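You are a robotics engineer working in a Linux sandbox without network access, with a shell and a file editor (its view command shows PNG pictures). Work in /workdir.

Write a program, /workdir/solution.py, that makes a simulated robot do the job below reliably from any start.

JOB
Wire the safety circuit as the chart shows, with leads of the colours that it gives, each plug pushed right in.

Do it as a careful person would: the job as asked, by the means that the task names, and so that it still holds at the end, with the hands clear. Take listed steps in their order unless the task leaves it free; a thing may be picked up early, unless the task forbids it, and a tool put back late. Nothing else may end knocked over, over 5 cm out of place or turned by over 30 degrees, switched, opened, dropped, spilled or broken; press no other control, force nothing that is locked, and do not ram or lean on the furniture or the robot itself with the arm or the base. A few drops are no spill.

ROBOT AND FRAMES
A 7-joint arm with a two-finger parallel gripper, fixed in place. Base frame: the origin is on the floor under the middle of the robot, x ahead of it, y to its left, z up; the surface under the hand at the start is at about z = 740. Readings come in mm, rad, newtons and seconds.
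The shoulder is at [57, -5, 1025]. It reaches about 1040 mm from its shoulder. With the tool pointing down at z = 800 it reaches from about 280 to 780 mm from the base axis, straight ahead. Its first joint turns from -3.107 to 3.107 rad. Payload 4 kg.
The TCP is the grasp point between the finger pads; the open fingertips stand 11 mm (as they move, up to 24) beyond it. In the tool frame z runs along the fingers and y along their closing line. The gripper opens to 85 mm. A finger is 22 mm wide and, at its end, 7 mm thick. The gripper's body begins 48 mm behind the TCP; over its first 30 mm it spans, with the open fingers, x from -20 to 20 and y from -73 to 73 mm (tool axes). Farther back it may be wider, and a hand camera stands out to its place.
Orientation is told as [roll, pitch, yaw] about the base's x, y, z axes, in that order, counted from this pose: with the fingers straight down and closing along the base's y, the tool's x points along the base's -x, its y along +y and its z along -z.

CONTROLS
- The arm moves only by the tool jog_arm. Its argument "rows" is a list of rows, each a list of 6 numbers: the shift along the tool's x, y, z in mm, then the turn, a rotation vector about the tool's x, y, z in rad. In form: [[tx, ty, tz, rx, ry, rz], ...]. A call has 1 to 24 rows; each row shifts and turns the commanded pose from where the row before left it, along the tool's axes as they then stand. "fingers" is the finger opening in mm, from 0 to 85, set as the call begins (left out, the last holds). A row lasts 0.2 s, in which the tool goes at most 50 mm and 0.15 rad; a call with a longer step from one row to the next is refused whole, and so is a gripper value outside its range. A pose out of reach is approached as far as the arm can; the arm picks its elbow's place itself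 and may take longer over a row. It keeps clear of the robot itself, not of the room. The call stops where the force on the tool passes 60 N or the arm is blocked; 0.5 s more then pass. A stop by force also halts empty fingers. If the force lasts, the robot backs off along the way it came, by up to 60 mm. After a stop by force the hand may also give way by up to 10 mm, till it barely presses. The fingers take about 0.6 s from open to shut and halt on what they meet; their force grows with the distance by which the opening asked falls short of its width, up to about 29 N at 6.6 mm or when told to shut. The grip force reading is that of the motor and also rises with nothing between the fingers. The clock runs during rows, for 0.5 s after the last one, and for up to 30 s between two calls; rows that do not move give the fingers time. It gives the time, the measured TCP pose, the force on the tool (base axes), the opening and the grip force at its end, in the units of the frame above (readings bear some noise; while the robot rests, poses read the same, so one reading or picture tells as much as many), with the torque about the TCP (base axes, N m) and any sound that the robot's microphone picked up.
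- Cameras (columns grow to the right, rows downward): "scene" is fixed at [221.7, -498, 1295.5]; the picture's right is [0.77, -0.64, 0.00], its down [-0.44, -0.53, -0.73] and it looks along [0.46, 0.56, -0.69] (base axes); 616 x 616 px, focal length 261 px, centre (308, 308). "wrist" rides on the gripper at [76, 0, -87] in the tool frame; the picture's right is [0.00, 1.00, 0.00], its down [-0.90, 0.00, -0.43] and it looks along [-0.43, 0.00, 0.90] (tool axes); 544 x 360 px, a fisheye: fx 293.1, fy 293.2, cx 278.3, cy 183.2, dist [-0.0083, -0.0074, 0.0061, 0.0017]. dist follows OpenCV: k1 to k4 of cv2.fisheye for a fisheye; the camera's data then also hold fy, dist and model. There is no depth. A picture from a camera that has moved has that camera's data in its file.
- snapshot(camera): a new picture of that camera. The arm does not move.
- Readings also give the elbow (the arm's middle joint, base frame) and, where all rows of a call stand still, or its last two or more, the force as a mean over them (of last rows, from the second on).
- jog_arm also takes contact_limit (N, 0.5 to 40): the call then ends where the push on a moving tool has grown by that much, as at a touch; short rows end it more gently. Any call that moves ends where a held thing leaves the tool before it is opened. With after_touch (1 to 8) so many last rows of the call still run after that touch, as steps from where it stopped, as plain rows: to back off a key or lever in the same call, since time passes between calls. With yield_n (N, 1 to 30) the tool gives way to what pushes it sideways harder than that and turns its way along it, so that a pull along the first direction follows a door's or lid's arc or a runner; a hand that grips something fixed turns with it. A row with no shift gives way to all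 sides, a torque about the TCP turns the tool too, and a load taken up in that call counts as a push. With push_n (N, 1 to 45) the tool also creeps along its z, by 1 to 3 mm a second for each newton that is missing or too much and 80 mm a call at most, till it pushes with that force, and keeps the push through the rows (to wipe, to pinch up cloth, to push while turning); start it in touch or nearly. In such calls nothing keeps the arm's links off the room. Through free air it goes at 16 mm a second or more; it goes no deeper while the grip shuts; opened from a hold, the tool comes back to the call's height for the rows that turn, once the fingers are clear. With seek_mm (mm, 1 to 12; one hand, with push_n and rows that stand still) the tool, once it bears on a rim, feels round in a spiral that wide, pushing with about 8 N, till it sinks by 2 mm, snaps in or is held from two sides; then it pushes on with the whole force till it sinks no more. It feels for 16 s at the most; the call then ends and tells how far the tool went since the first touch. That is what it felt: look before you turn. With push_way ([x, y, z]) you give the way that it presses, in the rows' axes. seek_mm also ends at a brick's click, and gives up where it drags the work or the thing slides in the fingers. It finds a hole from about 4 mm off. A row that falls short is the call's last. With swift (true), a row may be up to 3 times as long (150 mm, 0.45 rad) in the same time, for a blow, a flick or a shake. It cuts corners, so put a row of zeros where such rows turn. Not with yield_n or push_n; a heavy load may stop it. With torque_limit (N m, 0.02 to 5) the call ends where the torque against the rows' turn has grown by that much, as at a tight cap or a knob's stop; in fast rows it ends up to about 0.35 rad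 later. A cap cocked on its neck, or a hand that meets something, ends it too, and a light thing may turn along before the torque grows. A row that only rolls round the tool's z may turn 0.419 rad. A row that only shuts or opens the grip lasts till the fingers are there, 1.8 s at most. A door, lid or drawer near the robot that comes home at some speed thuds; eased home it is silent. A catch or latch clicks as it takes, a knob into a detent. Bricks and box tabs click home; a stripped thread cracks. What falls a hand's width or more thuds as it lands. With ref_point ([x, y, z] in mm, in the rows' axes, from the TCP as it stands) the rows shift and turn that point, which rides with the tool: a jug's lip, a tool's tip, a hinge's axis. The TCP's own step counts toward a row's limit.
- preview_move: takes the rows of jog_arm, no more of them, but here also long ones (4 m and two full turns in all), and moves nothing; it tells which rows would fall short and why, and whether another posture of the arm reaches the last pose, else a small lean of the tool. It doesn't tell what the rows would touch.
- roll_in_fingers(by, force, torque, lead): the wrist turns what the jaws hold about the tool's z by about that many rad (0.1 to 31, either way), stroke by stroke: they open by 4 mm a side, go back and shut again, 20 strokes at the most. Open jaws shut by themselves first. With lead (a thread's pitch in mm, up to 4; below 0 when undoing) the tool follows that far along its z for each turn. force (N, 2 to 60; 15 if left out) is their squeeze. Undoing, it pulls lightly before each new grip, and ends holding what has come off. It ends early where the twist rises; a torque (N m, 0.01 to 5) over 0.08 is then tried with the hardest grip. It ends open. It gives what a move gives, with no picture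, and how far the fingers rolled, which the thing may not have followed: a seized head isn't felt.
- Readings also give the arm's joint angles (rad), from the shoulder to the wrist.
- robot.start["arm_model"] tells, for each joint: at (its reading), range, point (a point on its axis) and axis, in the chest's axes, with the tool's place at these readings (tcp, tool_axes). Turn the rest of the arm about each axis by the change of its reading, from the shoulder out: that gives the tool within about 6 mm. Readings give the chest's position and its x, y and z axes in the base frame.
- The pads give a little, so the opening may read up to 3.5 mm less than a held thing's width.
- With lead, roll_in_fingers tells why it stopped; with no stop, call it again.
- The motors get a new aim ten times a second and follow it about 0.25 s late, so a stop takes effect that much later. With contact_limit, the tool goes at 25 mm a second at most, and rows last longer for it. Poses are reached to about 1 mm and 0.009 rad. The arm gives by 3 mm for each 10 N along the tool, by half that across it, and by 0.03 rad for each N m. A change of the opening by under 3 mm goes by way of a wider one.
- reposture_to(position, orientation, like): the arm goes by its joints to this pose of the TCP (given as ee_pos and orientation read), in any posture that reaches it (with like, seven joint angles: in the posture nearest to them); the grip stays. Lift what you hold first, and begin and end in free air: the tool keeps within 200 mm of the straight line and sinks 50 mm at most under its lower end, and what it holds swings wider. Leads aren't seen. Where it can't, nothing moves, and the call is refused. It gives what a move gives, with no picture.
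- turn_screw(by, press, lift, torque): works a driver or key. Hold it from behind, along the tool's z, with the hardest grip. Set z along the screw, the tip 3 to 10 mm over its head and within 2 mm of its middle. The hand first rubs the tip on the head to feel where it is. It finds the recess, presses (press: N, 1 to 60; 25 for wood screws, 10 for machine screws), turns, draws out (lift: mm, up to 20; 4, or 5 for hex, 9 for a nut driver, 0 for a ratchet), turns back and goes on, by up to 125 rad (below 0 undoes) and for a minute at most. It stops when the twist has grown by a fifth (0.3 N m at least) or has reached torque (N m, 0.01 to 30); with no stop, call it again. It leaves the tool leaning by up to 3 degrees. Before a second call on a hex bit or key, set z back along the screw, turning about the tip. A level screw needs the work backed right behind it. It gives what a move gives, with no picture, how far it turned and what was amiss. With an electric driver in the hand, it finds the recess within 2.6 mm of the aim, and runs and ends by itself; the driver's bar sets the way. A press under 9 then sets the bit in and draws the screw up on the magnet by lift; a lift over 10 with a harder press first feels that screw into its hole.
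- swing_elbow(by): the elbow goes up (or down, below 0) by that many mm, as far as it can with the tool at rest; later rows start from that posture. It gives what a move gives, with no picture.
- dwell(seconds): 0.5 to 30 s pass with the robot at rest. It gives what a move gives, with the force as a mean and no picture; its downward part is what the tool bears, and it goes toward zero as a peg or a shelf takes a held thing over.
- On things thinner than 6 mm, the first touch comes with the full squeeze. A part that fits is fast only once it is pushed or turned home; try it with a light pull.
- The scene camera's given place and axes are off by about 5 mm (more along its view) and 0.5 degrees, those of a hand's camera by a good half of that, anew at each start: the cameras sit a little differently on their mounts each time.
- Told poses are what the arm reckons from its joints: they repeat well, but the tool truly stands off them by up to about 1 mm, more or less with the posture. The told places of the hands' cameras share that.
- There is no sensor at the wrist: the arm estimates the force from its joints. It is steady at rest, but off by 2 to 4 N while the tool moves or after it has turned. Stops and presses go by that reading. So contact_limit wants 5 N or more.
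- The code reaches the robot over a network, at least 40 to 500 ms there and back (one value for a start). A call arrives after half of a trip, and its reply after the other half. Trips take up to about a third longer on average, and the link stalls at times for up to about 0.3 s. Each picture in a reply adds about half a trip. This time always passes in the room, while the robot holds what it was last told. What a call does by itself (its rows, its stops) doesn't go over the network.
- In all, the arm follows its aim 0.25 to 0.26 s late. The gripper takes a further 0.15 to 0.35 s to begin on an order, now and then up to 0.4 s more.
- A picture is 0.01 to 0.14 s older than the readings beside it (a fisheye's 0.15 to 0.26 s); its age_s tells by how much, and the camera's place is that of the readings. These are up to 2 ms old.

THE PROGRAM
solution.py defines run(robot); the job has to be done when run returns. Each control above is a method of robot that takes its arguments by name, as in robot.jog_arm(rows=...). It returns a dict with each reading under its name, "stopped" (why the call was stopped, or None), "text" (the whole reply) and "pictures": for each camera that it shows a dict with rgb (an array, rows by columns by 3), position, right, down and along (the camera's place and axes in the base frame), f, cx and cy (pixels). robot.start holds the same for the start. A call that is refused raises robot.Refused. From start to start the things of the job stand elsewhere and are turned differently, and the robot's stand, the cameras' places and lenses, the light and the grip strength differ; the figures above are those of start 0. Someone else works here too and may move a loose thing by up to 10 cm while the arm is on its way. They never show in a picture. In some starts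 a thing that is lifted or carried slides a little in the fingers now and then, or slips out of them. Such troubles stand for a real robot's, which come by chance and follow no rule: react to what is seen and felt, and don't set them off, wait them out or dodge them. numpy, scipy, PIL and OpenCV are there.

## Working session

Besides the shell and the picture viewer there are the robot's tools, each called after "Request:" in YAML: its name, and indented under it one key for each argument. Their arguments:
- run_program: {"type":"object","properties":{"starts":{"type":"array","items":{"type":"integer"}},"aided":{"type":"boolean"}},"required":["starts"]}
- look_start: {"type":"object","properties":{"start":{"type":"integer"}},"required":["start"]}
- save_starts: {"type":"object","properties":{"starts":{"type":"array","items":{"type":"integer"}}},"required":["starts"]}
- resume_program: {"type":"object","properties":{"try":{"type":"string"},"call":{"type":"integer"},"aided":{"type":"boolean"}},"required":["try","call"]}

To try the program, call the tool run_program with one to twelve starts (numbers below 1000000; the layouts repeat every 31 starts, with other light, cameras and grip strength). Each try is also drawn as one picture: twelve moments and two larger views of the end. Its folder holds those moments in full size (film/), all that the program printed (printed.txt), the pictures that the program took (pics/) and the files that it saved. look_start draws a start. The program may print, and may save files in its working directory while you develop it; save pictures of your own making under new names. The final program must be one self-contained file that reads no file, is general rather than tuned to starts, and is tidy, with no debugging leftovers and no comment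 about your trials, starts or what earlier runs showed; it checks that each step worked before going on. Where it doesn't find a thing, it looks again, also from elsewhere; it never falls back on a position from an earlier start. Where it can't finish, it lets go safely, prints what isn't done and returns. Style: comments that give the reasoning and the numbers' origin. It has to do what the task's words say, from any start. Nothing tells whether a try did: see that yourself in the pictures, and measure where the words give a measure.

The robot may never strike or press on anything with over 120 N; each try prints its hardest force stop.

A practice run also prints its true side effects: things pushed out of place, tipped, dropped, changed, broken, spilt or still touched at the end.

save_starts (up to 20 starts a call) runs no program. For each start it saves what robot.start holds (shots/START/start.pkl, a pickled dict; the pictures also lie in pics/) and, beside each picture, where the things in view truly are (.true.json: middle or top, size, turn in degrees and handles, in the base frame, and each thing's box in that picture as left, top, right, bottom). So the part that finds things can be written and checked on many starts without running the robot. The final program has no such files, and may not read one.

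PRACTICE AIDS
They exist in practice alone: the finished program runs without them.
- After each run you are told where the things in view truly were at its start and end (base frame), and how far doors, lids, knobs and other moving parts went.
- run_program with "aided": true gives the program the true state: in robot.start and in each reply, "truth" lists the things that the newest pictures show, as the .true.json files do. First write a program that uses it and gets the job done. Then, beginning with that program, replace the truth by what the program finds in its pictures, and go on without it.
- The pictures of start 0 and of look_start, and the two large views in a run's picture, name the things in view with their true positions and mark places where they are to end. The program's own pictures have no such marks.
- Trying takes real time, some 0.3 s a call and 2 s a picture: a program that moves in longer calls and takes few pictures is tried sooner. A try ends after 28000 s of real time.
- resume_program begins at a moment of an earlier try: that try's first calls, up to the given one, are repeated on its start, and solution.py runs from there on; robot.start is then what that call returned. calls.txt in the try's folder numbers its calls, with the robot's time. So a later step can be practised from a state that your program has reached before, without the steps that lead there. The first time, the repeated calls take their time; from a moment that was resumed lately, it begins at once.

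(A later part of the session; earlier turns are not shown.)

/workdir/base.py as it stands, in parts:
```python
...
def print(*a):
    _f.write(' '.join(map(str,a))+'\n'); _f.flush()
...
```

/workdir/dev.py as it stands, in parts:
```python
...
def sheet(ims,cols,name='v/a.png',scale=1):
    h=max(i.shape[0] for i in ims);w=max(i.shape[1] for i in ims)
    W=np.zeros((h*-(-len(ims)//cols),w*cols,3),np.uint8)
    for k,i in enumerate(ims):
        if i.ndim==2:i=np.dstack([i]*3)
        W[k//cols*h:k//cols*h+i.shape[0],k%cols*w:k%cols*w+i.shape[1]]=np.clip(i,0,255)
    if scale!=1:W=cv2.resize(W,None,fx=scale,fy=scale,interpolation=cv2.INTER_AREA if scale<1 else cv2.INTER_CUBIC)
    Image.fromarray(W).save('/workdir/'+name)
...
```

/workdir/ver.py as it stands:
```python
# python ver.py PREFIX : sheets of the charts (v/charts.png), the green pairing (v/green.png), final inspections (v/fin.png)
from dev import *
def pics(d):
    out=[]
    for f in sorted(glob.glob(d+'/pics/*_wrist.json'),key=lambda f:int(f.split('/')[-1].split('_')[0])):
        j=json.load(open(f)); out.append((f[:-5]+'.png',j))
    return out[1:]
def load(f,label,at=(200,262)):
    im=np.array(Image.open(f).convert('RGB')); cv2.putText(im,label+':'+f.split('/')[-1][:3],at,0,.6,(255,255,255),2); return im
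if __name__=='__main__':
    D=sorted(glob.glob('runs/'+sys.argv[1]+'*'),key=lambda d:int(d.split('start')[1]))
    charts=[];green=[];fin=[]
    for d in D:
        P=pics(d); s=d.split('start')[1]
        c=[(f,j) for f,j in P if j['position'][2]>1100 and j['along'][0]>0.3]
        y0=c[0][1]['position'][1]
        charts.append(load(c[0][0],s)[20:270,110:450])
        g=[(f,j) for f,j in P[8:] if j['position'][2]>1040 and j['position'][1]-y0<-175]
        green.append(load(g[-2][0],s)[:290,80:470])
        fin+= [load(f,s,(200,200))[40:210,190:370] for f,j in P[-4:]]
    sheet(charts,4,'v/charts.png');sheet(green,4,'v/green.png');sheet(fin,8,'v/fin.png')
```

View /workdir/v/charts.png

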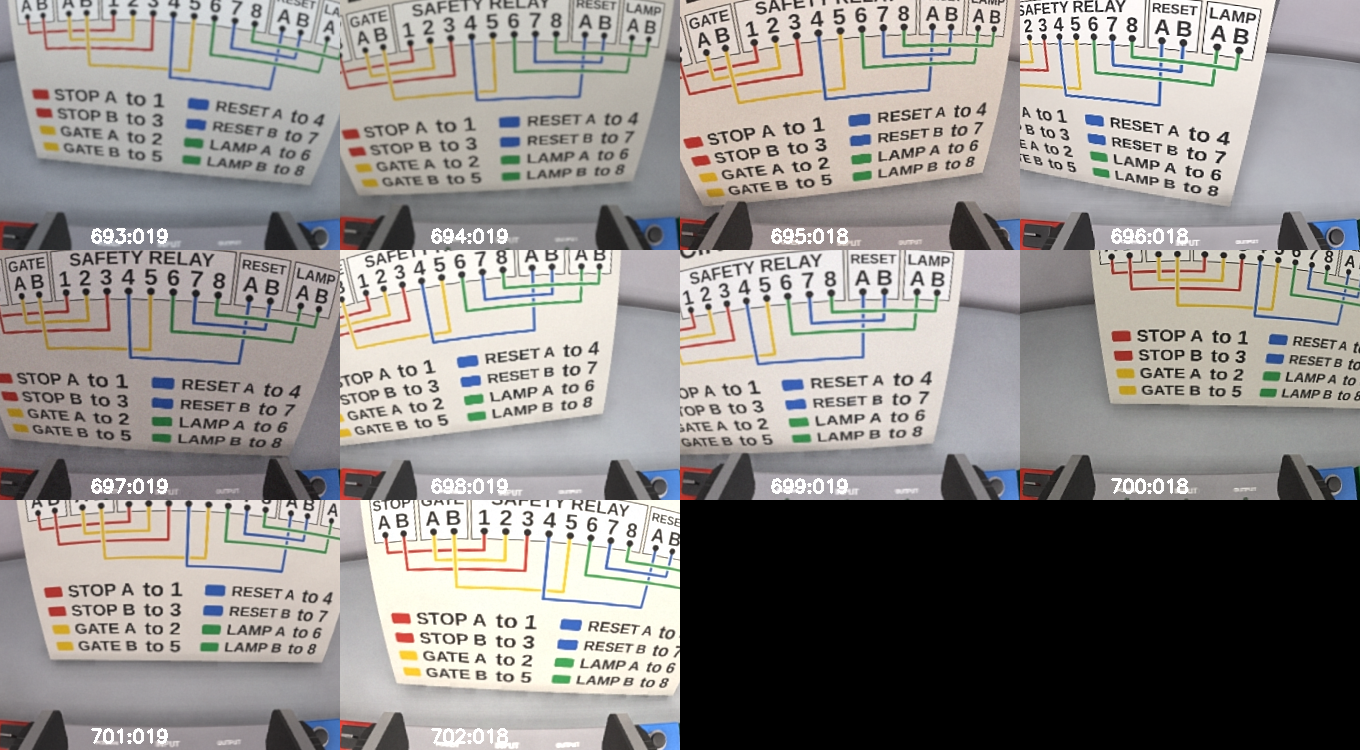

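View /workdir/v/green.png

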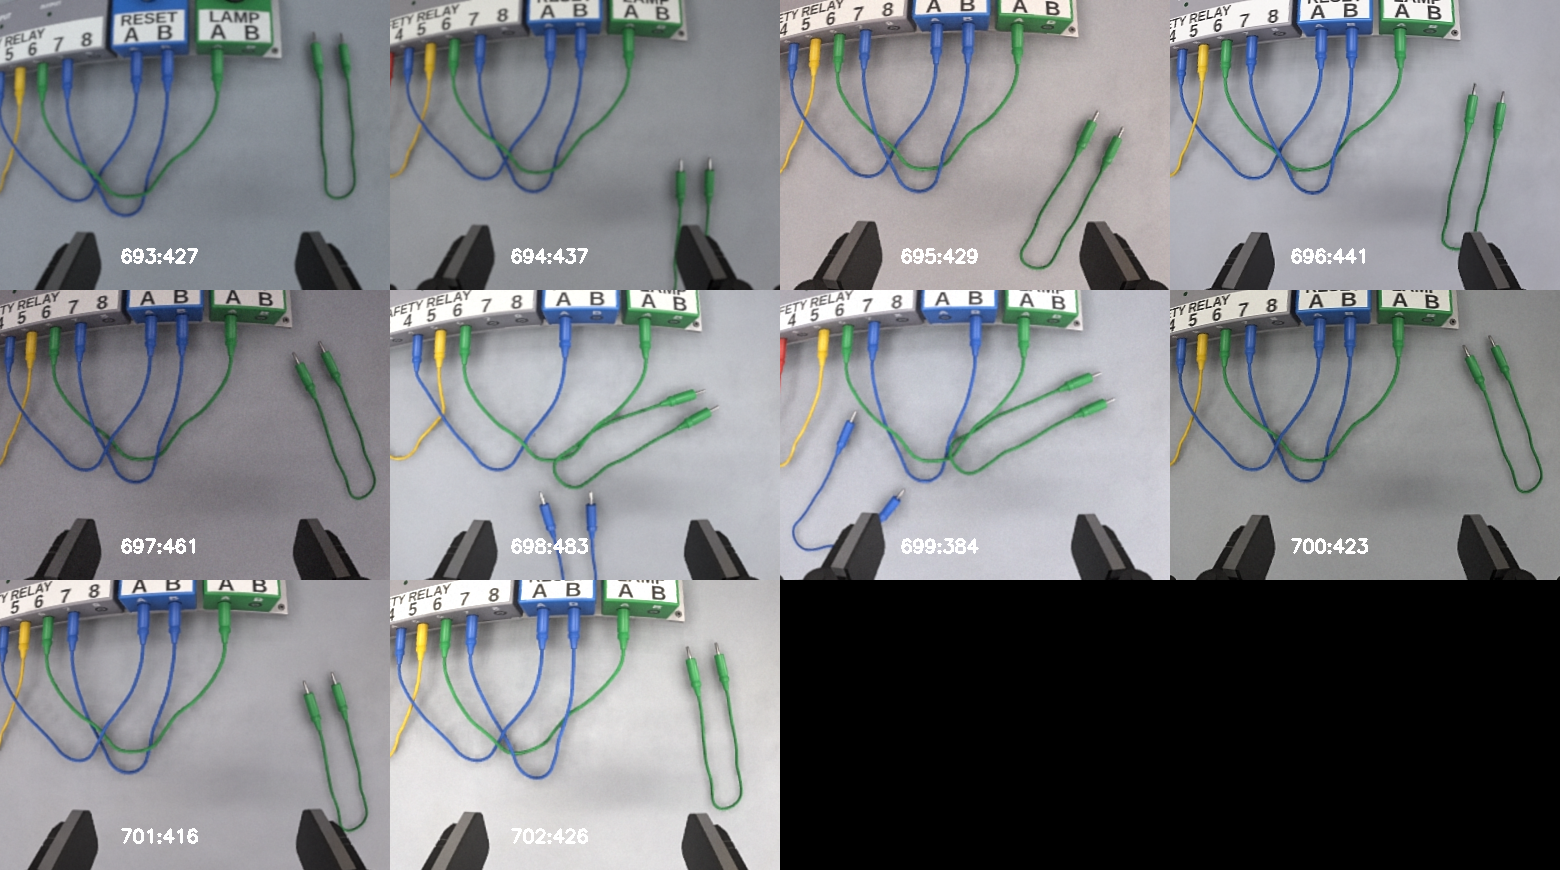

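View /workdir/v/fin.png

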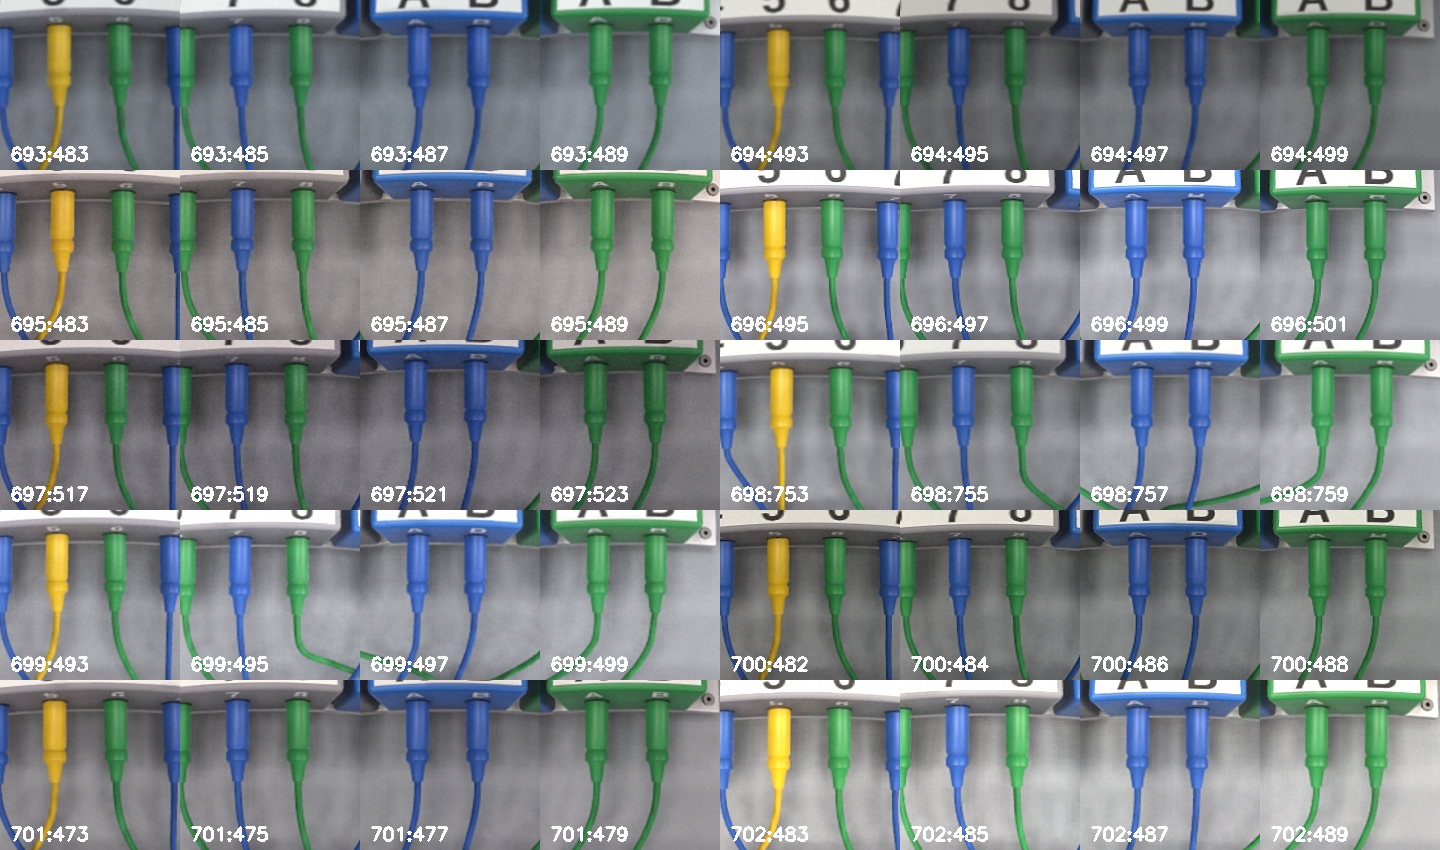

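```bash
cd /workdir && python - <<'E'
from ver import *
d='runs/039_start698'
P=pics(d)
sel=[(f,j) for f,j in P if j['position'][2]>1040]
print([(f.split('/')[-1][:3],[round(v) for v in j['position']]) for f,j in sel])
E
head -5 runs/039_start698/calls.txt; ls runs/039_start698; cat runs/039_start698/printed.txt | head -30
```

```text
[('004', [599, 41, 1159]), ('019', [723, 52, 1139]), ('021', [562, 50, 1179]), ('028', [519, 351, 1090]), ('031', [485, 169, 1090]), ('033', [524, -68, 1089]), ('036', [510, -249, 1089]), ('066', [580, -67, 1090]), ('097', [484, 168, 1089]), ('117', [483, 171, 1090]), ('136', [485, 172, 1090]), ('163', [485, 172, 1089]), ('187', [582, 168, 1090]), ('203', [583, 160, 1089]), ('220', [582, 153, 1090]), ('237', [582, 156, 1090]), ('253', [581, 156, 1090]), ('267', [582, 155, 1090]), ('283', [581, 155, 1090]), ('297', [582, 155, 1089]), ('311', [582, 155, 1090]), ('327', [581, 156, 1090]), ('343', [581, 156, 1090]), ('369', [581, 137, 1090]), ('394', [581, -34, 1090]), ('413', [583, -35, 1089]), ('431', [511, -249, 1089]), ('456', [582, -152, 1089]), ('483', [582, -144, 1089]), ('508', [580, -137, 1089]), ('532', [582, 134, 1091]), ('548', [582, 134, 1089]), ('572', [582, 135, 1090]), ('599', [519, 350, 1090]), ('623', [582, 256, 1089]), ('650', [580, 255, 1090]), ('675', [581, 257, 1089]), ('697', [582, -37, 1091]), ('722', [582, -38, 1089])]
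1 3.1 s jog_arm
2 6.8 s jog_arm
3 7.0 s snapshot
4 11.2 s jog_arm
5 11.4 s snapshot
calls.txt
film
film.png
pics
printed.txt
solution.py
With a yellow lead, a finger came down on something.
With a yellow lead, a finger came down on something.
With a yellow lead, a finger came down on something.
With a yellow lead, the hand did not get there.
With a yellow lead, the hand did not get there.
With a yellow lead, the hand was stopped on its way.
With a yellow lead, the hand did not get there.
With a yellow lead, the hand was stopped on its way.
With a yellow lead, the hand was stopped on its way.
With a yellow lead, the hand did not get there.
With a yellow lead, the hand did not get there.
With a yellow lead, the plug slipped on the way.
All wires are made, and each plug was seen to be right in.
```

```bash
cd /workdir && ls src && wc -l src/* && cat src/p6_job.py
```

```text
hook.py
p1_base.py
p2_arm.py
p3_board.py
p4_leads.py
p5_grasp.py
p6_job.py
   27 src/hook.py
  184 src/p1_base.py
  118 src/p2_arm.py
  189 src/p3_board.py
  422 src/p4_leads.py
  168 src/p5_grasp.py
  662 src/p6_job.py
 1770 total
# ---------------------------------------------------------------- the job

class Wiring:
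    """Does the job, and knows at any time how far it has got."""

    LEANS = (0.08, 0.16, 0.24, 0.32, 0.4, 0.48)
    REST = np.array([430.0, 0.0, TABLE + 330]), hand_axes(0, 0)     # high over the open table
    CARRY_HEIGHT = 70.0     # of a held plug: over the seated ones and the modules
    OPEN_TABLE = -235.0     # from the board; the loops of made wires end at about -195
    SNAG = 9                # N: more than the force reading's error, less than unplugs a lead
    STAND_OFF = 14.0        # of a held pin from the board, where the camera still sees it
    SNAP_DEPTH = 3.0        # a plug that has not snapped home stands out by more than this
    MOST_STEPS = 50         # for one colour, which takes four if all goes well

    def __init__(self, robot):
        self.arm = Arm(robot)
        self.board = None
        self.leads = {}
        self.steps = Counter()
        self.visited = []       # where plugs lay when the hand went for them
        self.pinched = []       # where it went for cables

    @property
    def seated(self):
        return [plug for leads in self.leads.values() for plug in leads.seated]

    @property
    def loose(self):
        return [plug for leads in self.leads.values() for plug in leads.loose]

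    # ---- moving and looking

    def travel(self, position, axes, **options):
        """Move through free air, over the top of the board where that is in the way."""
        arm, poses = self.arm, [(position, axes)]
        high = [-np.inf, -np.inf, TABLE + 165]
        yaws = bearing(arm.axes[:, 0]), bearing(axes[:, 0])
        if np.ptp(yaws) > 3:    # the shorter way round would run the last joint into its limit
            self.travel(np.maximum(arm.position, high), hand_axes(np.mean(yaws), 0))
        if self.board:
            shift = position - arm.position
            turn = Rotation.from_matrix(arm.axes.T @ axes).as_rotvec()
            room = [clearance(self.board, self.seated, arm.position + share * shift,
                              arm.axes @ Rotation.from_rotvec(share * turn).as_matrix(), gap)
                    for share in np.linspace(0, 1, 30)
                    for gap in (arm.gap, options.get("fingers", arm.gap))]
            if min(room) < 12:
                poses[:0] = [(np.maximum(arm.position, high), arm.axes),
                             (np.maximum(position, high), axes)]
        if not arm.follow(poses, wait=1, **options):
            raise Setback("the hand was stopped on its way")

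    def view(self, eye, yaw, lean):
        """Take a picture with the camera as near to eye as reach and room allow."""
        axes = hand_axes(yaw, lean)
        position = self.arm.within_reach(eye - axes @ self.arm.camera, axes)
        while self.board and clearance(self.board, self.seated, position, axes, OPEN) < 15:
            position += 5 * UP
        self.travel(position, axes, fingers=OPEN)
        return self.arm.look()

    def views_of(self, point, yaw):
        """Near pictures of something that lies along yaw: from either side, then from above."""
        if not can_face(point, yaw):
            yaw += np.pi
        aside = heading(yaw + np.pi / 2)
        aside *= np.copysign(1, aside @ (self.arm.position - point))
        # Near the robot, the hand stands more upright, to keep the wrist away from the shoulder.
        upright = np.interp(np.hypot(*point[:2]), [360, 470], [0.25, 0])
        eye = point + 185 * (UP + upright * heading(yaw))
        return [self.view(eye + shift * aside, yaw, 0.25 - upright) for shift in (115, -115, 0)]

    # ---- getting to know the place

    def locate_board(self):
        # With the camera on the board's side, the last joint works in the middle of its range.
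        # The half turn to there has to go the way that unwinds it.
        self.arm.move(self.arm.position, hand_axes(np.copysign(np.pi / 2, self.arm.joints[6]), 0))
        for x, y in ((600, 40), (520, -120), (520, 200), (700, 40)):
            first = self.view(np.array([x, y, TABLE + 420.0]), 0, LOOK_DOWN)
            self.board = board = find_board(first, TABLE)
            if board is None:
                continue
            # Views from different sides tell the camera's error apart from the board's place.
            views = ((-90, 200, 0, 0.6), (-110, 60, 0.8, 0.45), (-90, 0, 0, 0.6),
                     (-110, -60, -0.8, 0.45), (-90, -200, 0, 0.6))
            shots = [self.view(board.point(inward, left, 180), board.yaw + yaw, lean)
                     for inward, left, yaw, lean in views]
            fit = calibrate([first] + shots, board)
            if fit:
                self.board, self.arm.mount_error = fit
                dbg('CAL', [float(v) for v in (*self.board.origin, self.board.yaw, *self.arm.mount_error)])
                return
        raise GiveUp("the board was not found")

    def learn_wires(self):
        board = self.board
        for inward, left in itertools.product((30, -20), (0, -110, 110)):
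            shot = self.view(board.point(inward, left, 400), board.yaw, 0.82)
            if wires := read_chart(shot, board.table):
                break
        else:
            raise GiveUp("the chart could not be read")
        dbg('CHART', wires)
        shot = self.view(board.point(-130, 0, 440), board.yaw, 0.3)
        for colour in COLOURS:
            own = [(a, b) for each, a, b in wires if each == colour]
            if own:
                glimpsed = find_plugs(shot, board, colour, [])
                self.leads[colour] = Leads(colour, own, glimpsed[:2 * len(own)])

    def survey(self, leads):
        """Find all plugs of a colour in one picture, and which of them are joined."""
        board, known, complete, partial = self.board, leads.plugs, 0, []
        leads.lone = None
        # Shift inward, to the left and up, and turn, from the view that should do.
        for *shift, yaw in ((0, 0, 0, 0), (30, 50, 40, 0), (-50, -50, 40, 0), (-30, 0, 0, 1.2),
                            (-30, 0, 0, -1.2), (0, 170, 90, 0), (0, -170, 90, 0), (-130, 0, 90, 0)):
            spots = [plug.middle for plug in known] or board.sockets[np.ravel(leads.wires)]
            inward, left, _ = board.local(np.array(spots)).T
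            # Leads reach about 200 back from their plugs.
            over = [inward.max() - 95, (left.min() + left.max()) / 2, 350]
            eye = board.point(*np.add(over, shift))
            # High up and far to the side, the arm would come near the scene camera's stand.
            eye[1] = np.clip(eye[1], -360, 360)
            shot = self.view(eye, board.yaw + yaw, 0.25)
            for plug in leads.seated:
                rear = plug.at(range(4, 26, 3))
                gone = sample(shot.coloured, shot.project(rear)).mean() < 0.4
                if gone and shot.shows_plainly(rear):
                    plug.socket, plug.home = None, False
            found = leads.seated + find_plugs(shot, board, leads.colour, self.seated)
            if len(found) >= leads.count:
                leads.update(found[:leads.count], shot, board)
                known, complete = leads.plugs, complete + 1
                if leads.certainty > 8 or complete == 3:
                    return
            else:
                known = leads.plugs + found
                partial.append((found, shot))
        if not complete:
            leads.lone = lone_plug(*max(partial, key=lambda view: len(view[0])), board)
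            raise Setback(f"not all {leads.colour} plugs were found")

    def measure(self, plug):
        """Refine a loose plug's pose and support from three near views, and return them."""
        board = self.board
        shots = self.views_of(plug.middle, plug.yaw)
        for shot in reversed(shots):
            found = find_plugs(shot, board, plug.colour, self.seated)
            seen = min(found, key=plug.distance, default=None)
            if seen and seen.distance(plug) < 17:
                break
        else:
            plug.support = 0.0
            return shots
        # One picture leaves open whether it lies flat on the table or hangs on something.
        ray = (shot.origin - seen.middle) / (shot.origin - seen.middle)[2]
        guesses = [Plug(plug.colour, seen.middle + (z - seen.middle[2]) * ray, seen.yaw, climb)
                   for z in board.table + np.arange(PLUG_RADIUS, 50, 3)
                   for climb in np.arange(-6, 7) / 8]
        fits = [fit_plug(shots, guess, lying_on(board.table))
                for guess in (seen, likeliest(shots, guesses))]
        fit = max(fits, key=lambda each: each.support)
        dbg('MEASURE', plug.colour, fit.at(29.5), np.degrees(fit.yaw), np.degrees(fit.climb), 'support', fit.support, 'moved', fit.distance(plug))
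        plug.support = fit.support
        if fit.support > 0.45:
            plug.take_pose(fit)
            # From above, a plug that hangs in a socket looks like one on the table.
            misses = np.linalg.norm(board.sockets + 10 * board.inward - plug.at(PIN_END), axis=1)
            if misses.min() < 8:
                plug.socket = int(misses.argmin())
        return shots

    def inspect(self, plugs, tolerance):
        """See whether these plugs, which are close together, are in their sockets and right in.

        The tolerance counts from where a plug was last seen, which cancels the arm's own error.
        """
        board = self.board
        left = SOCKET_LEFT[[plug.socket for plug in plugs]].mean()
        outs = dict.fromkeys(plugs)
        for shift in (0, 50, -50):
            shot = self.view(board.point(-35, left + shift, 205), board.yaw, 0.25)
            outs = {plug: protrusion(shot, board, plug.colour, plug.socket) if out is None else out
                    for plug, out in outs.items()}
            if None not in outs.values():
                break
        for plug, out in outs.items():
            if out is None:
                plug.socket, plug.home = None, False
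            else:
                before = max(-board.local(plug.at(BARREL_END))[0], 0)
                home = plug.home and out < before + tolerance
                plug.take_pose(seated_plug(board, plug.colour, plug.socket, out))
                plug.home = home

    # ---- gripping and letting go

    def least_lean(self, socket):
        """Leaning the fingers ahead draws the wrist back, which far sockets call for."""
        for lean in self.LEANS:
            axes = hand_axes(self.board.yaw, lean)
            position = self.board.sockets[socket] - 19 * self.board.inward - 20 * axes[:, 2]
            if self.arm.spare_reach(position, axes) > 25:
                break
        return lean

    def plan_grasp(self, shots, centre, yaw, radius, leans):
        """A grasp from above that the arm can reach and has room for, or None."""
        middle, opening, crowding = place_fingers(shots, centre, yaw, radius)
        # A cable is so thin that the fingertips have to go right down to the table.
        floor = self.board.table + (0.8 if radius > CABLE_RADIUS else -1.0)
        for roll, lean in itertools.product((0, 0.1, -0.1), leans):
            axes = hand_axes(yaw, lean, roll)
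            position = over_floor(middle, axes, opening, floor)
            reach = min(self.arm.spare_reach(position + above * UP, axes) for above in (0, 50))
            if (can_face(centre, yaw) and reach > 0
                    and clearance(self.board, self.seated, position, axes, opening) > 2):
                return Grasp(position, axes, opening, crowding)
        return None

    def close_on(self, grasp, radius):
        arm = self.arm
        self.travel(grasp.position + 55 * UP, grasp.axes, fingers=float(grasp.opening))
        arm.settle(grasp.position + 15 * UP, grasp.axes, step=20, contact_limit=self.SNAG)
        if not arm.move(grasp.position, grasp.axes, step=5, contact_limit=8):
            dbg('TOUCH', arm.position - grasp.position)
            if arm.position[2] > grasp.position[2] + 4:
                raise Setback("a finger came down on something")
        elif arm.position[2] > grasp.position[2] + 0.6:
            arm.move(grasp.position, grasp.axes)
        arm.set_fingers(0)
        dbg('CLOSED', arm.position - grasp.position, 'gap', arm.gap, 'F', arm.force)
        if not self.holds(radius):
            raise Setback("the fingers did not shut on what they went for")

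    def holds(self, radius):
        """The pads give by about 0.6."""
        return abs(self.arm.gap + 0.6 - 2 * radius) < 1.5

    def let_go(self):
        """Open just enough, for neighbours may be near, and rise clear of everything."""
        arm = self.arm
        arm.set_fingers(min(arm.gap + 10, OPEN))
        rise = self.board.table + MODULE_HEIGHT + FINGER_TIP + 16 - arm.position[2]
        if rise > 0:
            arm.move(arm.position + rise * UP, step=20)

    def come_away(self):
        """Let go, and rise slowly out of the cables' reach: one may be hooked round a finger."""
        arm, board = self.arm, self.board
        self.let_go()
        high = [-np.inf, -np.inf, board.table + SOCKET_HEIGHT + CABLE_LENGTH / 2]
        for _ in range(3):
            goal = arm.within_reach(np.maximum(arm.position, high), arm.axes)
            if arm.move(goal, step=20, contact_limit=self.SNAG):
                return
            # Nearer to its plugs, a made wire goes slack and drops off.
            slack = np.clip(-BARREL_END - board.local(arm.position)[0], 0, 50)
            arm.move(arm.position + slack * board.inward, step=10)

    def visits(self, plug, within):
        """How often the hand has gone for a plug about here."""
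        return sum(plug.distance(earlier) < within for earlier in self.visited)

    def take(self, plug, least_lean=0.0):
        """Grip a plug by its barrel. Returns the hold, or None if other things are in the way."""
        arm = self.arm
        shots = self.measure(plug) if plug.socket is None else []
        if plug.socket is not None:
            return self.unplug(plug)
        # What has once left the plug where it was is not tried twice in a row.
        again = self.visits(plug, 5) % 2
        nudged = self.visits(plug, 40) - self.visits(plug, 5)
        self.visited.append(Plug(plug.colour, plug.middle, plug.yaw))
        if not plug.support and not again:
            raise Setback("the plug is no longer where it was seen")
        # Held level later on, a plug that points up now leaves the fingers with less lean.
        least_lean += plug.climb - 0.06
        leans = [lean for lean in self.LEANS if lean > least_lean] or self.LEANS[::-1]
        # Beyond 28 the fingers would meet the module before the plug is home.
        grasps = {along: self.plan_grasp(shots, plug.at(along), plug.yaw, PLUG_RADIUS, leans)
< truncated lines 299-373 >
..., arm.axes
        self.come_away()
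        return pose

    def put_aside(self, plug, hold, lift):
        spot = self.free_spot(plug)
        dbg('ASIDE', plug.colour, self.board.local(plug.middle), '->', self.board.local(spot))
        # A plug that sits too steeply in the fingers to be held level lands on one end.
        axes = hand_axes(self.board.yaw, np.clip(hold.lean, -0.2, 0.5))
        spot += abs(axes[2] @ hold.axis) * BARREL_MIDDLE * UP
        plug.take_pose(hold.plug_pose(*self.lay_down(spot - axes @ hold.middle, axes, lift)))

    def pull_clear(self, plug):
        """Pinch a plug's cable where it lies free, and draw the plug out onto the open table."""
        arm, board = self.arm, self.board
        shots = self.views_of(plug.cable[14], bearing(plug.cable[6] - plug.cable[22]))
        options = []
        for index in range(5, 26, 2):
            spine = find_stretch(shots, plug, index, board.table)
            pinched, yaw = spine[1:-1].mean(axis=0), bearing(spine[-1] - spine[0])
            # The fingers pinch a cable as well either way round.
            grasp = self.plan_grasp(shots, pinched, yaw if can_face(pinched, yaw) else yaw + np.pi,
                                    CABLE_RADIUS, (0, *self.LEANS))
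            plain = min(sample(np.maximum(shot.cover[plug.colour], shot.hidden),
                               shot.project(spine)).mean() for shot in shots)
            dbg('   stretch', index, board.local(spine.mean(axis=0)), 'plain', plain, grasp and round(float(grasp.crowding)))
            if grasp and plain > 0.5 and shots[-1].shows_plainly(spine):
                tried = sum(np.linalg.norm((pinched - spot)[:2]) < 15 for spot in self.pinched)
                options.append((grasp.crowding + index + 40 * tried, index, pinched, grasp))
        if not options:
            raise Setback("neither the plug nor its cable can be gripped")
        _, index, pinched, grasp = min(options)
        self.pinched.append(pinched)
        behind = CABLE_STEP * index
        # The cable is stiff enough for the plug to turn with it, and so to face the board.
        turn = np.clip(wrap(board.yaw - plug.yaw), -1.5, 1.5)
        spin = Rotation.from_rotvec(turn * UP).as_matrix()
        to_plug = spin @ (plug.middle - pinched)
        goal = self.free_spot(plug) - to_plug + max(to_plug @ board.inward - 70, 0) * board.inward
        # A seated twin tethers the cable, which needs some slack to bend.
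        for share in np.linspace(1, 0.1, 10):
            shift = share * (goal - pinched) * [1, 1, 0]
            slack = CABLE_LENGTH - behind - np.linalg.norm(pinched + shift - plug.twin.at(0))
            if ((plug.twin.socket is None or slack > 45)
                    and arm.spare_reach(grasp.position + shift, grasp.axes) > 0):
                break
        dbg('PULL', plug.colour, index, 'crowding', grasp.crowding, 'shift', shift, 'turn', turn)
        self.close_on(grasp, CABLE_RADIUS)
        shift[2] = board.table + 5 - pinched[2]
        position, _ = self.lay_down(arm.position + shift, spin @ arm.axes, 30)
        laid = pinched + (position - grasp.position) * [1, 1, 0]
        plug.take_pose(Plug(plug.colour, laid + to_plug, plug.yaw + turn))

    def beside(self, plug):
        """The loose plugs of other leads that pass within a finger's room, the nearest first."""
        def gap(other):
            lead = np.r_[other.at(range(0, 60, 5)), other.cable]
            return np.linalg.norm(lead - plug.middle, axis=1).min()

        return sorted((other for other in self.loose if other.twin not in (None, plug, plug.twin)
                       and min(gap(other), gap(other.twin)) < 2 * PLUG_RADIUS + FINGER_THICKNESS),
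                      key=plug.distance)

    def draw_out(self, plug):
        """Get a plug that cannot be gripped into the open: by its twin or its cable, in turn."""
        twin, visits = plug.twin, self.visits(plug, 25)
        # A seated twin is only taken out again once the cable has been tried twice.
        by_twin = visits % 2 if twin.socket is None else not visits % 3
        way_back = self.board.local(twin.middle)[0] - self.OPEN_TABLE
        handles = [twin] if by_twin and way_back > 55 else []
        # After two tries in vain, the next two go for the leads that hem it in.
        if (visits - 1) % 4 > 1:
            handles[:0] = self.beside(plug)
        for handle in handles:
            if hold := self.take(handle):
                dbg('BYTWIN', handle is twin)
                self.put_aside(handle, hold, 30)
                return
        self.pull_clear(plug)

    def move_away(self, plug):
        if hold := self.take(plug):
            self.put_aside(plug, hold, 12)
        else:
            self.draw_out(plug)

    # ---- plugging in

    def pose_before(self, hold, socket):
        """The tool's pose with the held plug before its socket, if it can go on from there."""
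        board, mouth = self.board, self.board.sockets[socket]
        home = hold.tool_pose(mouth + (PIN_END - BARREL_END) * board.inward, board.yaw)
        if (hold.lean > 0.7 or self.arm.spare_reach(*home) < 0
                or clearance(board, self.seated, *home, self.arm.gap) < 1):
            raise Setback("the plug cannot be pushed home the way that it is held")
        return hold.tool_pose(mouth - self.STAND_OFF * board.inward, board.yaw)

    def carry(self, hold, socket):
        """Lift the held plug over the seated ones, and bring it down in front of its socket."""
        arm, board = self.arm, self.board
        inward, _, height = board.local(hold.plug_pose(arm.position, arm.axes).middle)
        raised = arm.position + (self.CARRY_HEIGHT - height) * UP
        position, axes = self.pose_before(hold, socket)
        poses = [(raised, arm.axes), (raised - max(inward + 47, 0) * board.inward, arm.axes),
                 (position + (self.CARRY_HEIGHT - SOCKET_HEIGHT) * UP, axes), (position, axes)]
        arrived = arm.follow(poses, step=22, wait=1, contact_limit=self.SNAG)
        if not self.holds(PLUG_RADIUS):
            raise Setback("the plug slipped on the way")
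        if not arrived:
            raise Setback("the plug snagged on the way")

    def insert(self, hold, socket):
        """Feel the pin into the socket and push it home. Returns whether a snap was heard."""
        arm, board = self.arm, self.board
        mouth = board.sockets[socket]

        def tip():
            return hold.plug_pose(arm.position, arm.axes).at(PIN_END)

        def depth():
            return (tip() - mouth) @ board.inward

        def press(point):
            arm.move(*hold.tool_pose(point, board.yaw), step=3, wait=2, pressing=True)

        arm.heard = ""
        # The mouth's chamfer takes a pin that is 2 mm off. The height is the least sure.
        for left, up in ((0, 0), (0, 3), (0, -3), (3, 0), (-3, 0), (0, 6), (0, -6)):
            hold.check(arm.look(), board)
            position, axes = self.pose_before(hold, socket)
            offset = left * board.left + up * UP
            arm.settle(position + offset + (self.STAND_OFF - 5) * board.inward, axes)
            # On the face, these 8 mm only bend the arm, with about 15 N; in the hole they take 5 N.
            press(mouth + offset + 8 * board.inward)
            dbg('PROBE', left, up, 'tip', tip() - mouth, 'F', arm.force)
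            if not self.holds(PLUG_RADIUS):
                return False
            if depth() > 3 and -arm.force @ board.inward < 11:
                break
            arm.move(position + offset, axes, step=5, wait=1)
        else:
            raise Setback("the pin did not find the socket")
        aim = tip() - depth() * board.inward
        # The arm gives by 7 mm under the 15 N that it takes.
        for beyond in (7, 11, 15):
            press(aim + (PIN_END - BARREL_END + beyond) * board.inward)
            dbg('PUSH', beyond, 'tip', tip() - mouth, 'F', arm.force, arm.heard)
            if "snap" in arm.heard or not self.holds(PLUG_RADIUS):
                break
        arm.move(arm.position, arm.axes, pressing=True)
        if "snap" not in arm.heard and depth() < 11:
            raise Setback("the pin did not go in far enough to let go")
        return "snap" in arm.heard

    def plug_in(self, plug, socket):
        arm, second_push = self.arm, plug.socket == socket
        dbg('MOVE', plug.colour, self.board.local(plug.middle), '->', socket)
        hold = self.take(plug, self.least_lean(socket))
        if hold is None:
            self.draw_out(plug)
            return
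        try:
            self.carry(hold, socket)
            snapped = self.insert(hold, socket)
            # A cable that came along may be trapped before the barrel. On the table it falls off.
            if second_push and not snapped:
                raise Setback("something keeps the plug from going home")
        except Setback:
            plug.take_pose(hold.plug_pose(arm.position, arm.axes))
            if arm.gap > 1:
                self.back_off(hold)
                self.put_aside(plug, hold, max(self.board.table + 60 - plug.middle[2], 15))
            raise
        self.let_go()
        plug.take_pose(seated_plug(self.board, plug.colour, socket))
        plug.home = True
        # Without the snap, the picture alone has to bear that out.
        self.inspect([plug], self.SNAP_DEPTH if snapped else self.SNAP_DEPTH / 4)

    # ---- the order of work

    def under(self, wire, plug):
        """Whether a loose plug lies inside the loop that this wire will make, or too near it.

        The cable leaves the sockets straight, and then curves in to meet itself 200 from the board.
        """
        inward, left, _ = self.board.local(plug.middle)
        ends = SOCKET_LEFT[list(wire)]
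        half_width = np.ptp(ends) * np.interp(-inward, [70, 100, 130, 180], [0.48, 0.41, 0.31, 0.1])
        return inward > -205 and abs(left - ends.mean()) < half_width + 24

    def plans(self):
        """For each wire that is still to be made, its moves."""
        return {wire: moves for colour, leads in self.leads.items()
                if leads.doubts and self.steps[colour] < self.MOST_STEPS
                for wire, moves in leads.plan(self.board).items()}

    def crossed_wires(self):
        """The wires whose leads lie across each other on the table."""
        cables = {wire: moves[0][0].cable[:, :2] for wire, moves in self.plans().items()}
        return {wire for wire, other in itertools.permutations(cables, 2)
                if cKDTree(cables[wire]).query(cables[other])[0].min() < 1.5 * CABLE_RADIUS}

    def next_move(self, crossed):
        """The plug to handle next and its socket, or None for a socket if it is only in the way.

        Leads that are begun come first. Crossed ones drag each other along, so they come next,
        while there are few loops to get under; then those that will cover the fewest loose plugs.
        """
        plans = self.plans()
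        loose = {wire: [plug for plug, _ in moves if plug.socket is None]
                 for wire, moves in plans.items()}

        def covered(wire):
            return [plug for other in plans if other != wire
                    for plug in loose[other] if self.under(wire, plug)]

        def cost(wire):
            rescued = sum(plug in covered(other) for other in plans for plug in loose[wire])
            return len(plans[wire]), len(covered(wire)) - 0.2 * rescued - 2.5 * (wire in crossed)

        if not plans:
            return None
        wire = min(plans, key=cost)
        # A plug that will not be moved is left for now: making the wire may well free it.
        movable = [plug for plug in covered(wire) if self.visits(plug, 25) < 5]
        if movable and len(plans[wire]) == 2:
            return movable[0], None
        return plans[wire][0]

    def attempt(self, colour, step, *arguments):
        """Do a step. After a setback, free the hand and return False."""
        try:
            if self.arm.twisted:
                dbg('UNTWIST', self.arm.joints)
                self.travel(*self.REST)
                self.arm.untwist(*self.REST)
            step(*arguments)
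            return True
        except Setback as setback:
            dbg('SETBACK', setback)
            print(f"With a {colour} lead, {setback}.")
            self.steps[colour] += 1
            self.come_away()
            return False

    def wire_up(self):
        """Handle one plug after the other, each after a fresh look at the leads of its colour."""
        fresh = {colour for colour, leads in self.leads.items()
                 if not leads.done and self.attempt(colour, self.survey, leads)}
        crossed = self.crossed_wires()
        dbg('CROSSED', crossed)
        while move := self.next_move(crossed):
            plug, socket = move
            leads = self.leads[plug.colour]
            if plug.colour in fresh:
                fresh.clear()
                self.steps[plug.colour] += 1
                if socket is None:
                    self.attempt(plug.colour, self.move_away, plug)
                else:
                    self.attempt(plug.colour, self.plug_in, plug, socket)
            elif self.attempt(plug.colour, self.survey, leads):
                fresh.add(plug.colour)
            else:
                self.steps[plug.colour] += 5
                if leads.lone:      # moving it draws its twin out of hiding
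                    fresh.clear()
                    self.attempt(plug.colour, self.move_away, leads.lone)

    def work(self):
        self.locate_board()
        self.learn_wires()
        for _ in range(3):
            self.wire_up()
            # Later work may have tugged at a plug, so all are looked at again, two by two.
            for first in range(0, len(SOCKET_NAMES), 2):
                if pair := [plug for plug in self.seated if plug.socket in (first, first + 1)]:
                    self.attempt(pair[0].colour, self.inspect, pair, self.SNAP_DEPTH / 2)
            if all(leads.done for leads in self.leads.values()):
                break

    def missing(self):
        """The wires that are not made, in words."""
        return [f"{colour} from {SOCKET_NAMES[a]} to {SOCKET_NAMES[b]}"
                for colour, leads in self.leads.items()
                for a, b in (leads.plan(self.board) if leads.doubts else leads.wires)]


def run(robot):
    wiring = Wiring(robot)
    try:
        wiring.work()
    except (GiveUp, Setback, robot.Refused) as reason:
        print(f"Stopped: {reason}.")
    with contextlib.suppress(Setback, robot.Refused):
        if wiring.board:
            wiring.come_away()
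        wiring.travel(*wiring.REST)
    if not wiring.leads:
        print("Not done: no wire is made.")
    elif wiring.missing():
        print("Not done:", "; ".join(wiring.missing()))
    else:
        print("All wires are made, and each plug was seen to be right in.")
```

```bash
cd /workdir && python - <<'E'
from ver import *
d='runs/039_start698'
P=pics(d)
want=[97,117,136,163,187,203,220,237,253,267,283,297,311,327,343,369,532,548,572,599]
sel=[(f,j) for f,j in P if int(f.split('/')[-1][:3]) in want]
sheet([load(f,'698')[:300,90:470] for f,j in sel],4,'v/g698.png')
E
sed -n 296,376p src/p6_job.py; cat src/p2_arm.py
```

```text
        if place_fingers(shots, plug.at(PIN_END - 11), plug.yaw, PLUG_RADIUS)[2] > 5:
            dbg('UNHOOK')
            back = arm.position - 22 * heading(plug.yaw) + 3 * UP
            arm.move(back, step=11, contact_limit=self.SNAG)
        return hold

    def unplug(self, plug):
        """Grip a plug that is in a socket, and draw it out."""
        arm, axes = self.arm, hand_axes(self.board.yaw, self.least_lean(plug.socket))
        opening = 22    # leaves room to the next plugs, which are 34 away
        position = over_floor(plug.at(22), axes, opening, self.board.table)
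        try:
            self.close_on(Grasp(position, axes, opening, 0), PLUG_RADIUS)
        except Setback:
            if arm.gap < 1:
                plug.socket, plug.home = None, False
            raise
        hold = Hold(plug, arm.position, arm.axes)
        self.back_off(hold)
        if not self.holds(PLUG_RADIUS):
            raise Setback("the plug did not come out")
        plug.take_pose(hold.plug_pose(arm.position, arm.axes))
        return hold

    def back_off(self, hold):
        """Draw the held plug straight back until its pin is clear of the board."""
        arm, board = self.arm, self.board
        inward = board.local(hold.plug_pose(arm.position, arm.axes).at(PIN_END))[0]
        if inward > -10:
            arm.move(arm.position - (inward + self.STAND_OFF) * board.inward, step=4)

    # ---- making room

    def free_spot(self, plug):
        """A place on the open table for a plug's middle, near its lead and clear of the others."""
        board = self.board
        near = np.clip(board.local((plug.middle + plug.twin.middle) / 2)[1], -380, 380)
        spots = np.array([board.point(self.OPEN_TABLE - back, near + shift, PLUG_RADIUS + 1)
                          for back in (0, 20) for shift in range(-100, 101, 10)])
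        cost = 0.15 * np.linalg.norm(spots - plug.middle, axis=1)
        # Carried across its twin's cable, the plug would put a twist into the lead.
        ways = np.linspace(plug.middle[:2], spots[:, :2], 40)
        cost += 30 * (cKDTree(plug.twin.cable[:24, :2]).query(ways)[0].min(axis=0) < PLUG_RADIUS)
        for other in self.loose:
            if other is not plug:
                cost += 2 * np.maximum(38 - cKDTree(other.at(range(-20, 90, 5))).query(spots)[0], 0)
            if other is not plug and other.cable is not None:
                cost += np.maximum(20 - cKDTree(other.cable[:32]).query(spots)[0], 0)
        return spots[cost.argmin()]

    def lay_down(self, position, axes, lift):
        """Take what is held back from the board and on to this pose, and let go there.

        The way is low, so that the cable is pushed along and does not fold under.
        """
        arm, board = self.arm, self.board
        raised = arm.position + lift * UP
        back = raised - max(board.local(raised)[0] + 110, 0) * board.inward
        arm.follow([(raised, arm.axes), (back, arm.axes), (position + min(lift, 25) * UP, axes)],
                   step=22, contact_limit=self.SNAG)
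        if arm.gap > 1:
            arm.move(np.r_[arm.position[:2], position[2]], step=10, contact_limit=self.SNAG)
        pose = arm.position, arm.axes
        self.come_away()
        return pose

    def put_aside(self, plug, hold, lift):
        spot = self.free_spot(plug)
        dbg('ASIDE', plug.colour, self.board.local(plug.middle), '->', self.board.local(spot))
        # A plug that sits too steeply in the fingers to be held level lands on one end.
        axes = hand_axes(self.board.yaw, np.clip(hold.lean, -0.2, 0.5))
        spot += abs(axes[2] @ hold.axis) * BARREL_MIDDLE * UP
        plug.take_pose(hold.plug_pose(*self.lay_down(spot - axes @ hold.middle, axes, lift)))

    def pull_clear(self, plug):
        """Pinch a plug's cable where it lies free, and draw the plug out onto the open table."""
        arm, board = self.arm, self.board
        shots = self.views_of(plug.cable[14], bearing(plug.cable[6] - plug.cable[22]))
        options = []
        for index in range(5, 26, 2):
            spine = find_stretch(shots, plug, index, board.table)
# ---------------------------------------------------------------- the arm

class Arm:
    """Moves to poses in the base frame and takes pictures."""

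    def __init__(self, robot):
        self.robot = robot
        self.shoulder = (np.array(robot.start["chest position"], float)
                         + robot.start["arm_model"]["point"][1])
        self._note(robot.start)
        self._aim = self.position, self.axes
        self.camera = (robot.start["pictures"]["wrist"]["position"] - self.position) @ self.axes
        self.mount_error = np.zeros(6)
        self._mounts = []
        self.heard = ""

    def _note(self, reply):
        self.position = np.array(reply["ee_pos"], float)
        self.axes = Rotation.from_euler("xyz", reply["orientation"]).as_matrix() * [-1, 1, -1]
        self.force = np.array(reply["ft_force"], float)
        self.gap = float(reply["finger_gap"])
        self.joints = np.array(reply["joint angles"], float)

    def _rows(self, poses, step):
        """Rows through the poses; the last ones are shorter, so that the arm ends at rest."""
        rows = []
        position, axes = self._aim
        for index, (goal, goal_axes) in enumerate(poses):
            shift, turn = goal - position, Rotation.from_matrix(axes.T @ goal_axes).as_rotvec()
            need = max(np.linalg.norm(shift) / step, np.linalg.norm(turn) / 0.14, 0.01)
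            shares = [1.0] * int(np.ceil(need))
            if index == len(poses) - 1 and np.linalg.norm(shift) / len(shares) > 10:
                shares += [0.5, 0.15]
            for share in np.array(shares) / sum(shares):
                rows.append([*(share * shift @ axes).tolist(), *(share * turn).tolist()])
                axes = axes @ Rotation.from_rotvec(share * turn).as_matrix()
            position = goal
        return rows

    def follow(self, poses, step=45, wait=0, pressing=False, **options):
        """Go through (position, axes) poses. Returns False if the call was stopped.

        Rows count from the commanded pose. In free air that is taken to be the measured one,
        which keeps errors from adding up; when pressing, it lies beyond it.
        """
        rows = self._rows(poses, step) + [[0.0] * 6] * wait
        for first in range(0, len(rows), 24):
            reply = self.robot.jog_arm(rows=rows[first:first + 24], **options)
            self._note(reply)
            self.heard += "".join(line for line in reply["text"].splitlines() if "heard" in line)
            if reply["stopped"]:
                self._aim = self.position, self.axes
                return False
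        self._aim = poses[-1]
        if not pressing and np.linalg.norm(self.force) < 4:
            self._aim = self.position, self.axes
        return True

    def move(self, position, axes=None, **options):
        return self.follow([(position, self._aim[1] if axes is None else axes)], **options)

    def settle(self, position, axes, **options):
        """Move in free air, and correct what friction in the joints has left over."""
        for _ in range(3):
            if not self.move(position, axes, wait=1, **options):
                raise Setback("the hand was stopped on its way")
            if np.abs(self.position - position).max() < 0.6:
                break
        if np.linalg.norm(self.position - position) > 3:
            raise Setback("the hand did not get there")

    def set_fingers(self, gap):
        self.follow([self._aim], wait=1, pressing=True, fingers=gap)

    @property
    def twisted(self):
        """Whether the elbow has drifted far aside or the wrist has flipped, which costs reach."""
        return np.abs(self.joints[[2, 4]]).max() > 1.2 or self.joints[5] < 0

    def untwist(self, position, axes):
        """Go to about this pose in free air, with the elbow up and the wrist bent down."""
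        orientation = Rotation.from_matrix(axes * [-1, 1, -1]).as_euler("xyz")
        for shift in ((0, 0, 0), (50, 0, 0), (0, 80, 0), (0, -80, 0)):
            with contextlib.suppress(self.robot.Refused):
                self._note(self.robot.reposture_to(position=(position + shift).tolist(),
                                                   orientation=orientation.tolist(),
                                                   like=[0, 0.3, 0, 1.7, 0, 1.1, 0]))
                self._aim = self.position, self.axes
                return

    def look(self):
        data = self.robot.snapshot(camera="wrist")["pictures"]["wrist"]
        camera_axes = nearest_rotation([data["right"], data["down"], data["along"]])
        # The camera's axes are told more finely than the tool's, so the tool's are taken from
        # them, by way of the mean turn between the two.
        self._mounts.append(camera_axes @ self.axes)
        axes = camera_axes.T @ nearest_rotation(np.sum(self._mounts, axis=0))
        camera = self.position + axes @ self.camera, camera_axes
        return Shot(data, camera, (self.position, axes), self.mount_error)

    def to_wrist(self, position, axes):
        """The line from the shoulder to the wrist, with the tool at this pose."""
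        return position - WRIST_TO_TCP * axes[:, 2] - self.shoulder

    def spare_reach(self, position, axes):
        distance = np.linalg.norm(self.to_wrist(position, axes))
        return min(WRIST_FARTHEST - distance, distance - WRIST_NEAREST)

    def within_reach(self, position, axes):
        """The nearest place at this height that the arm reaches with ease."""
        while np.linalg.norm(self.to_wrist(position, axes)) > WRIST_FARTHEST - 15:
            position = position - 5 * unit(self.to_wrist(position, axes) * [1, 1, 0])
        # Room to the side counts for less, as the next move may pass in front of the shoulder.
        while np.linalg.norm(self.to_wrist(position, axes) * [1, 0.5, 1]) < WRIST_NEAREST + 20:
            position = position + [5, 0, 0]
        return position
```

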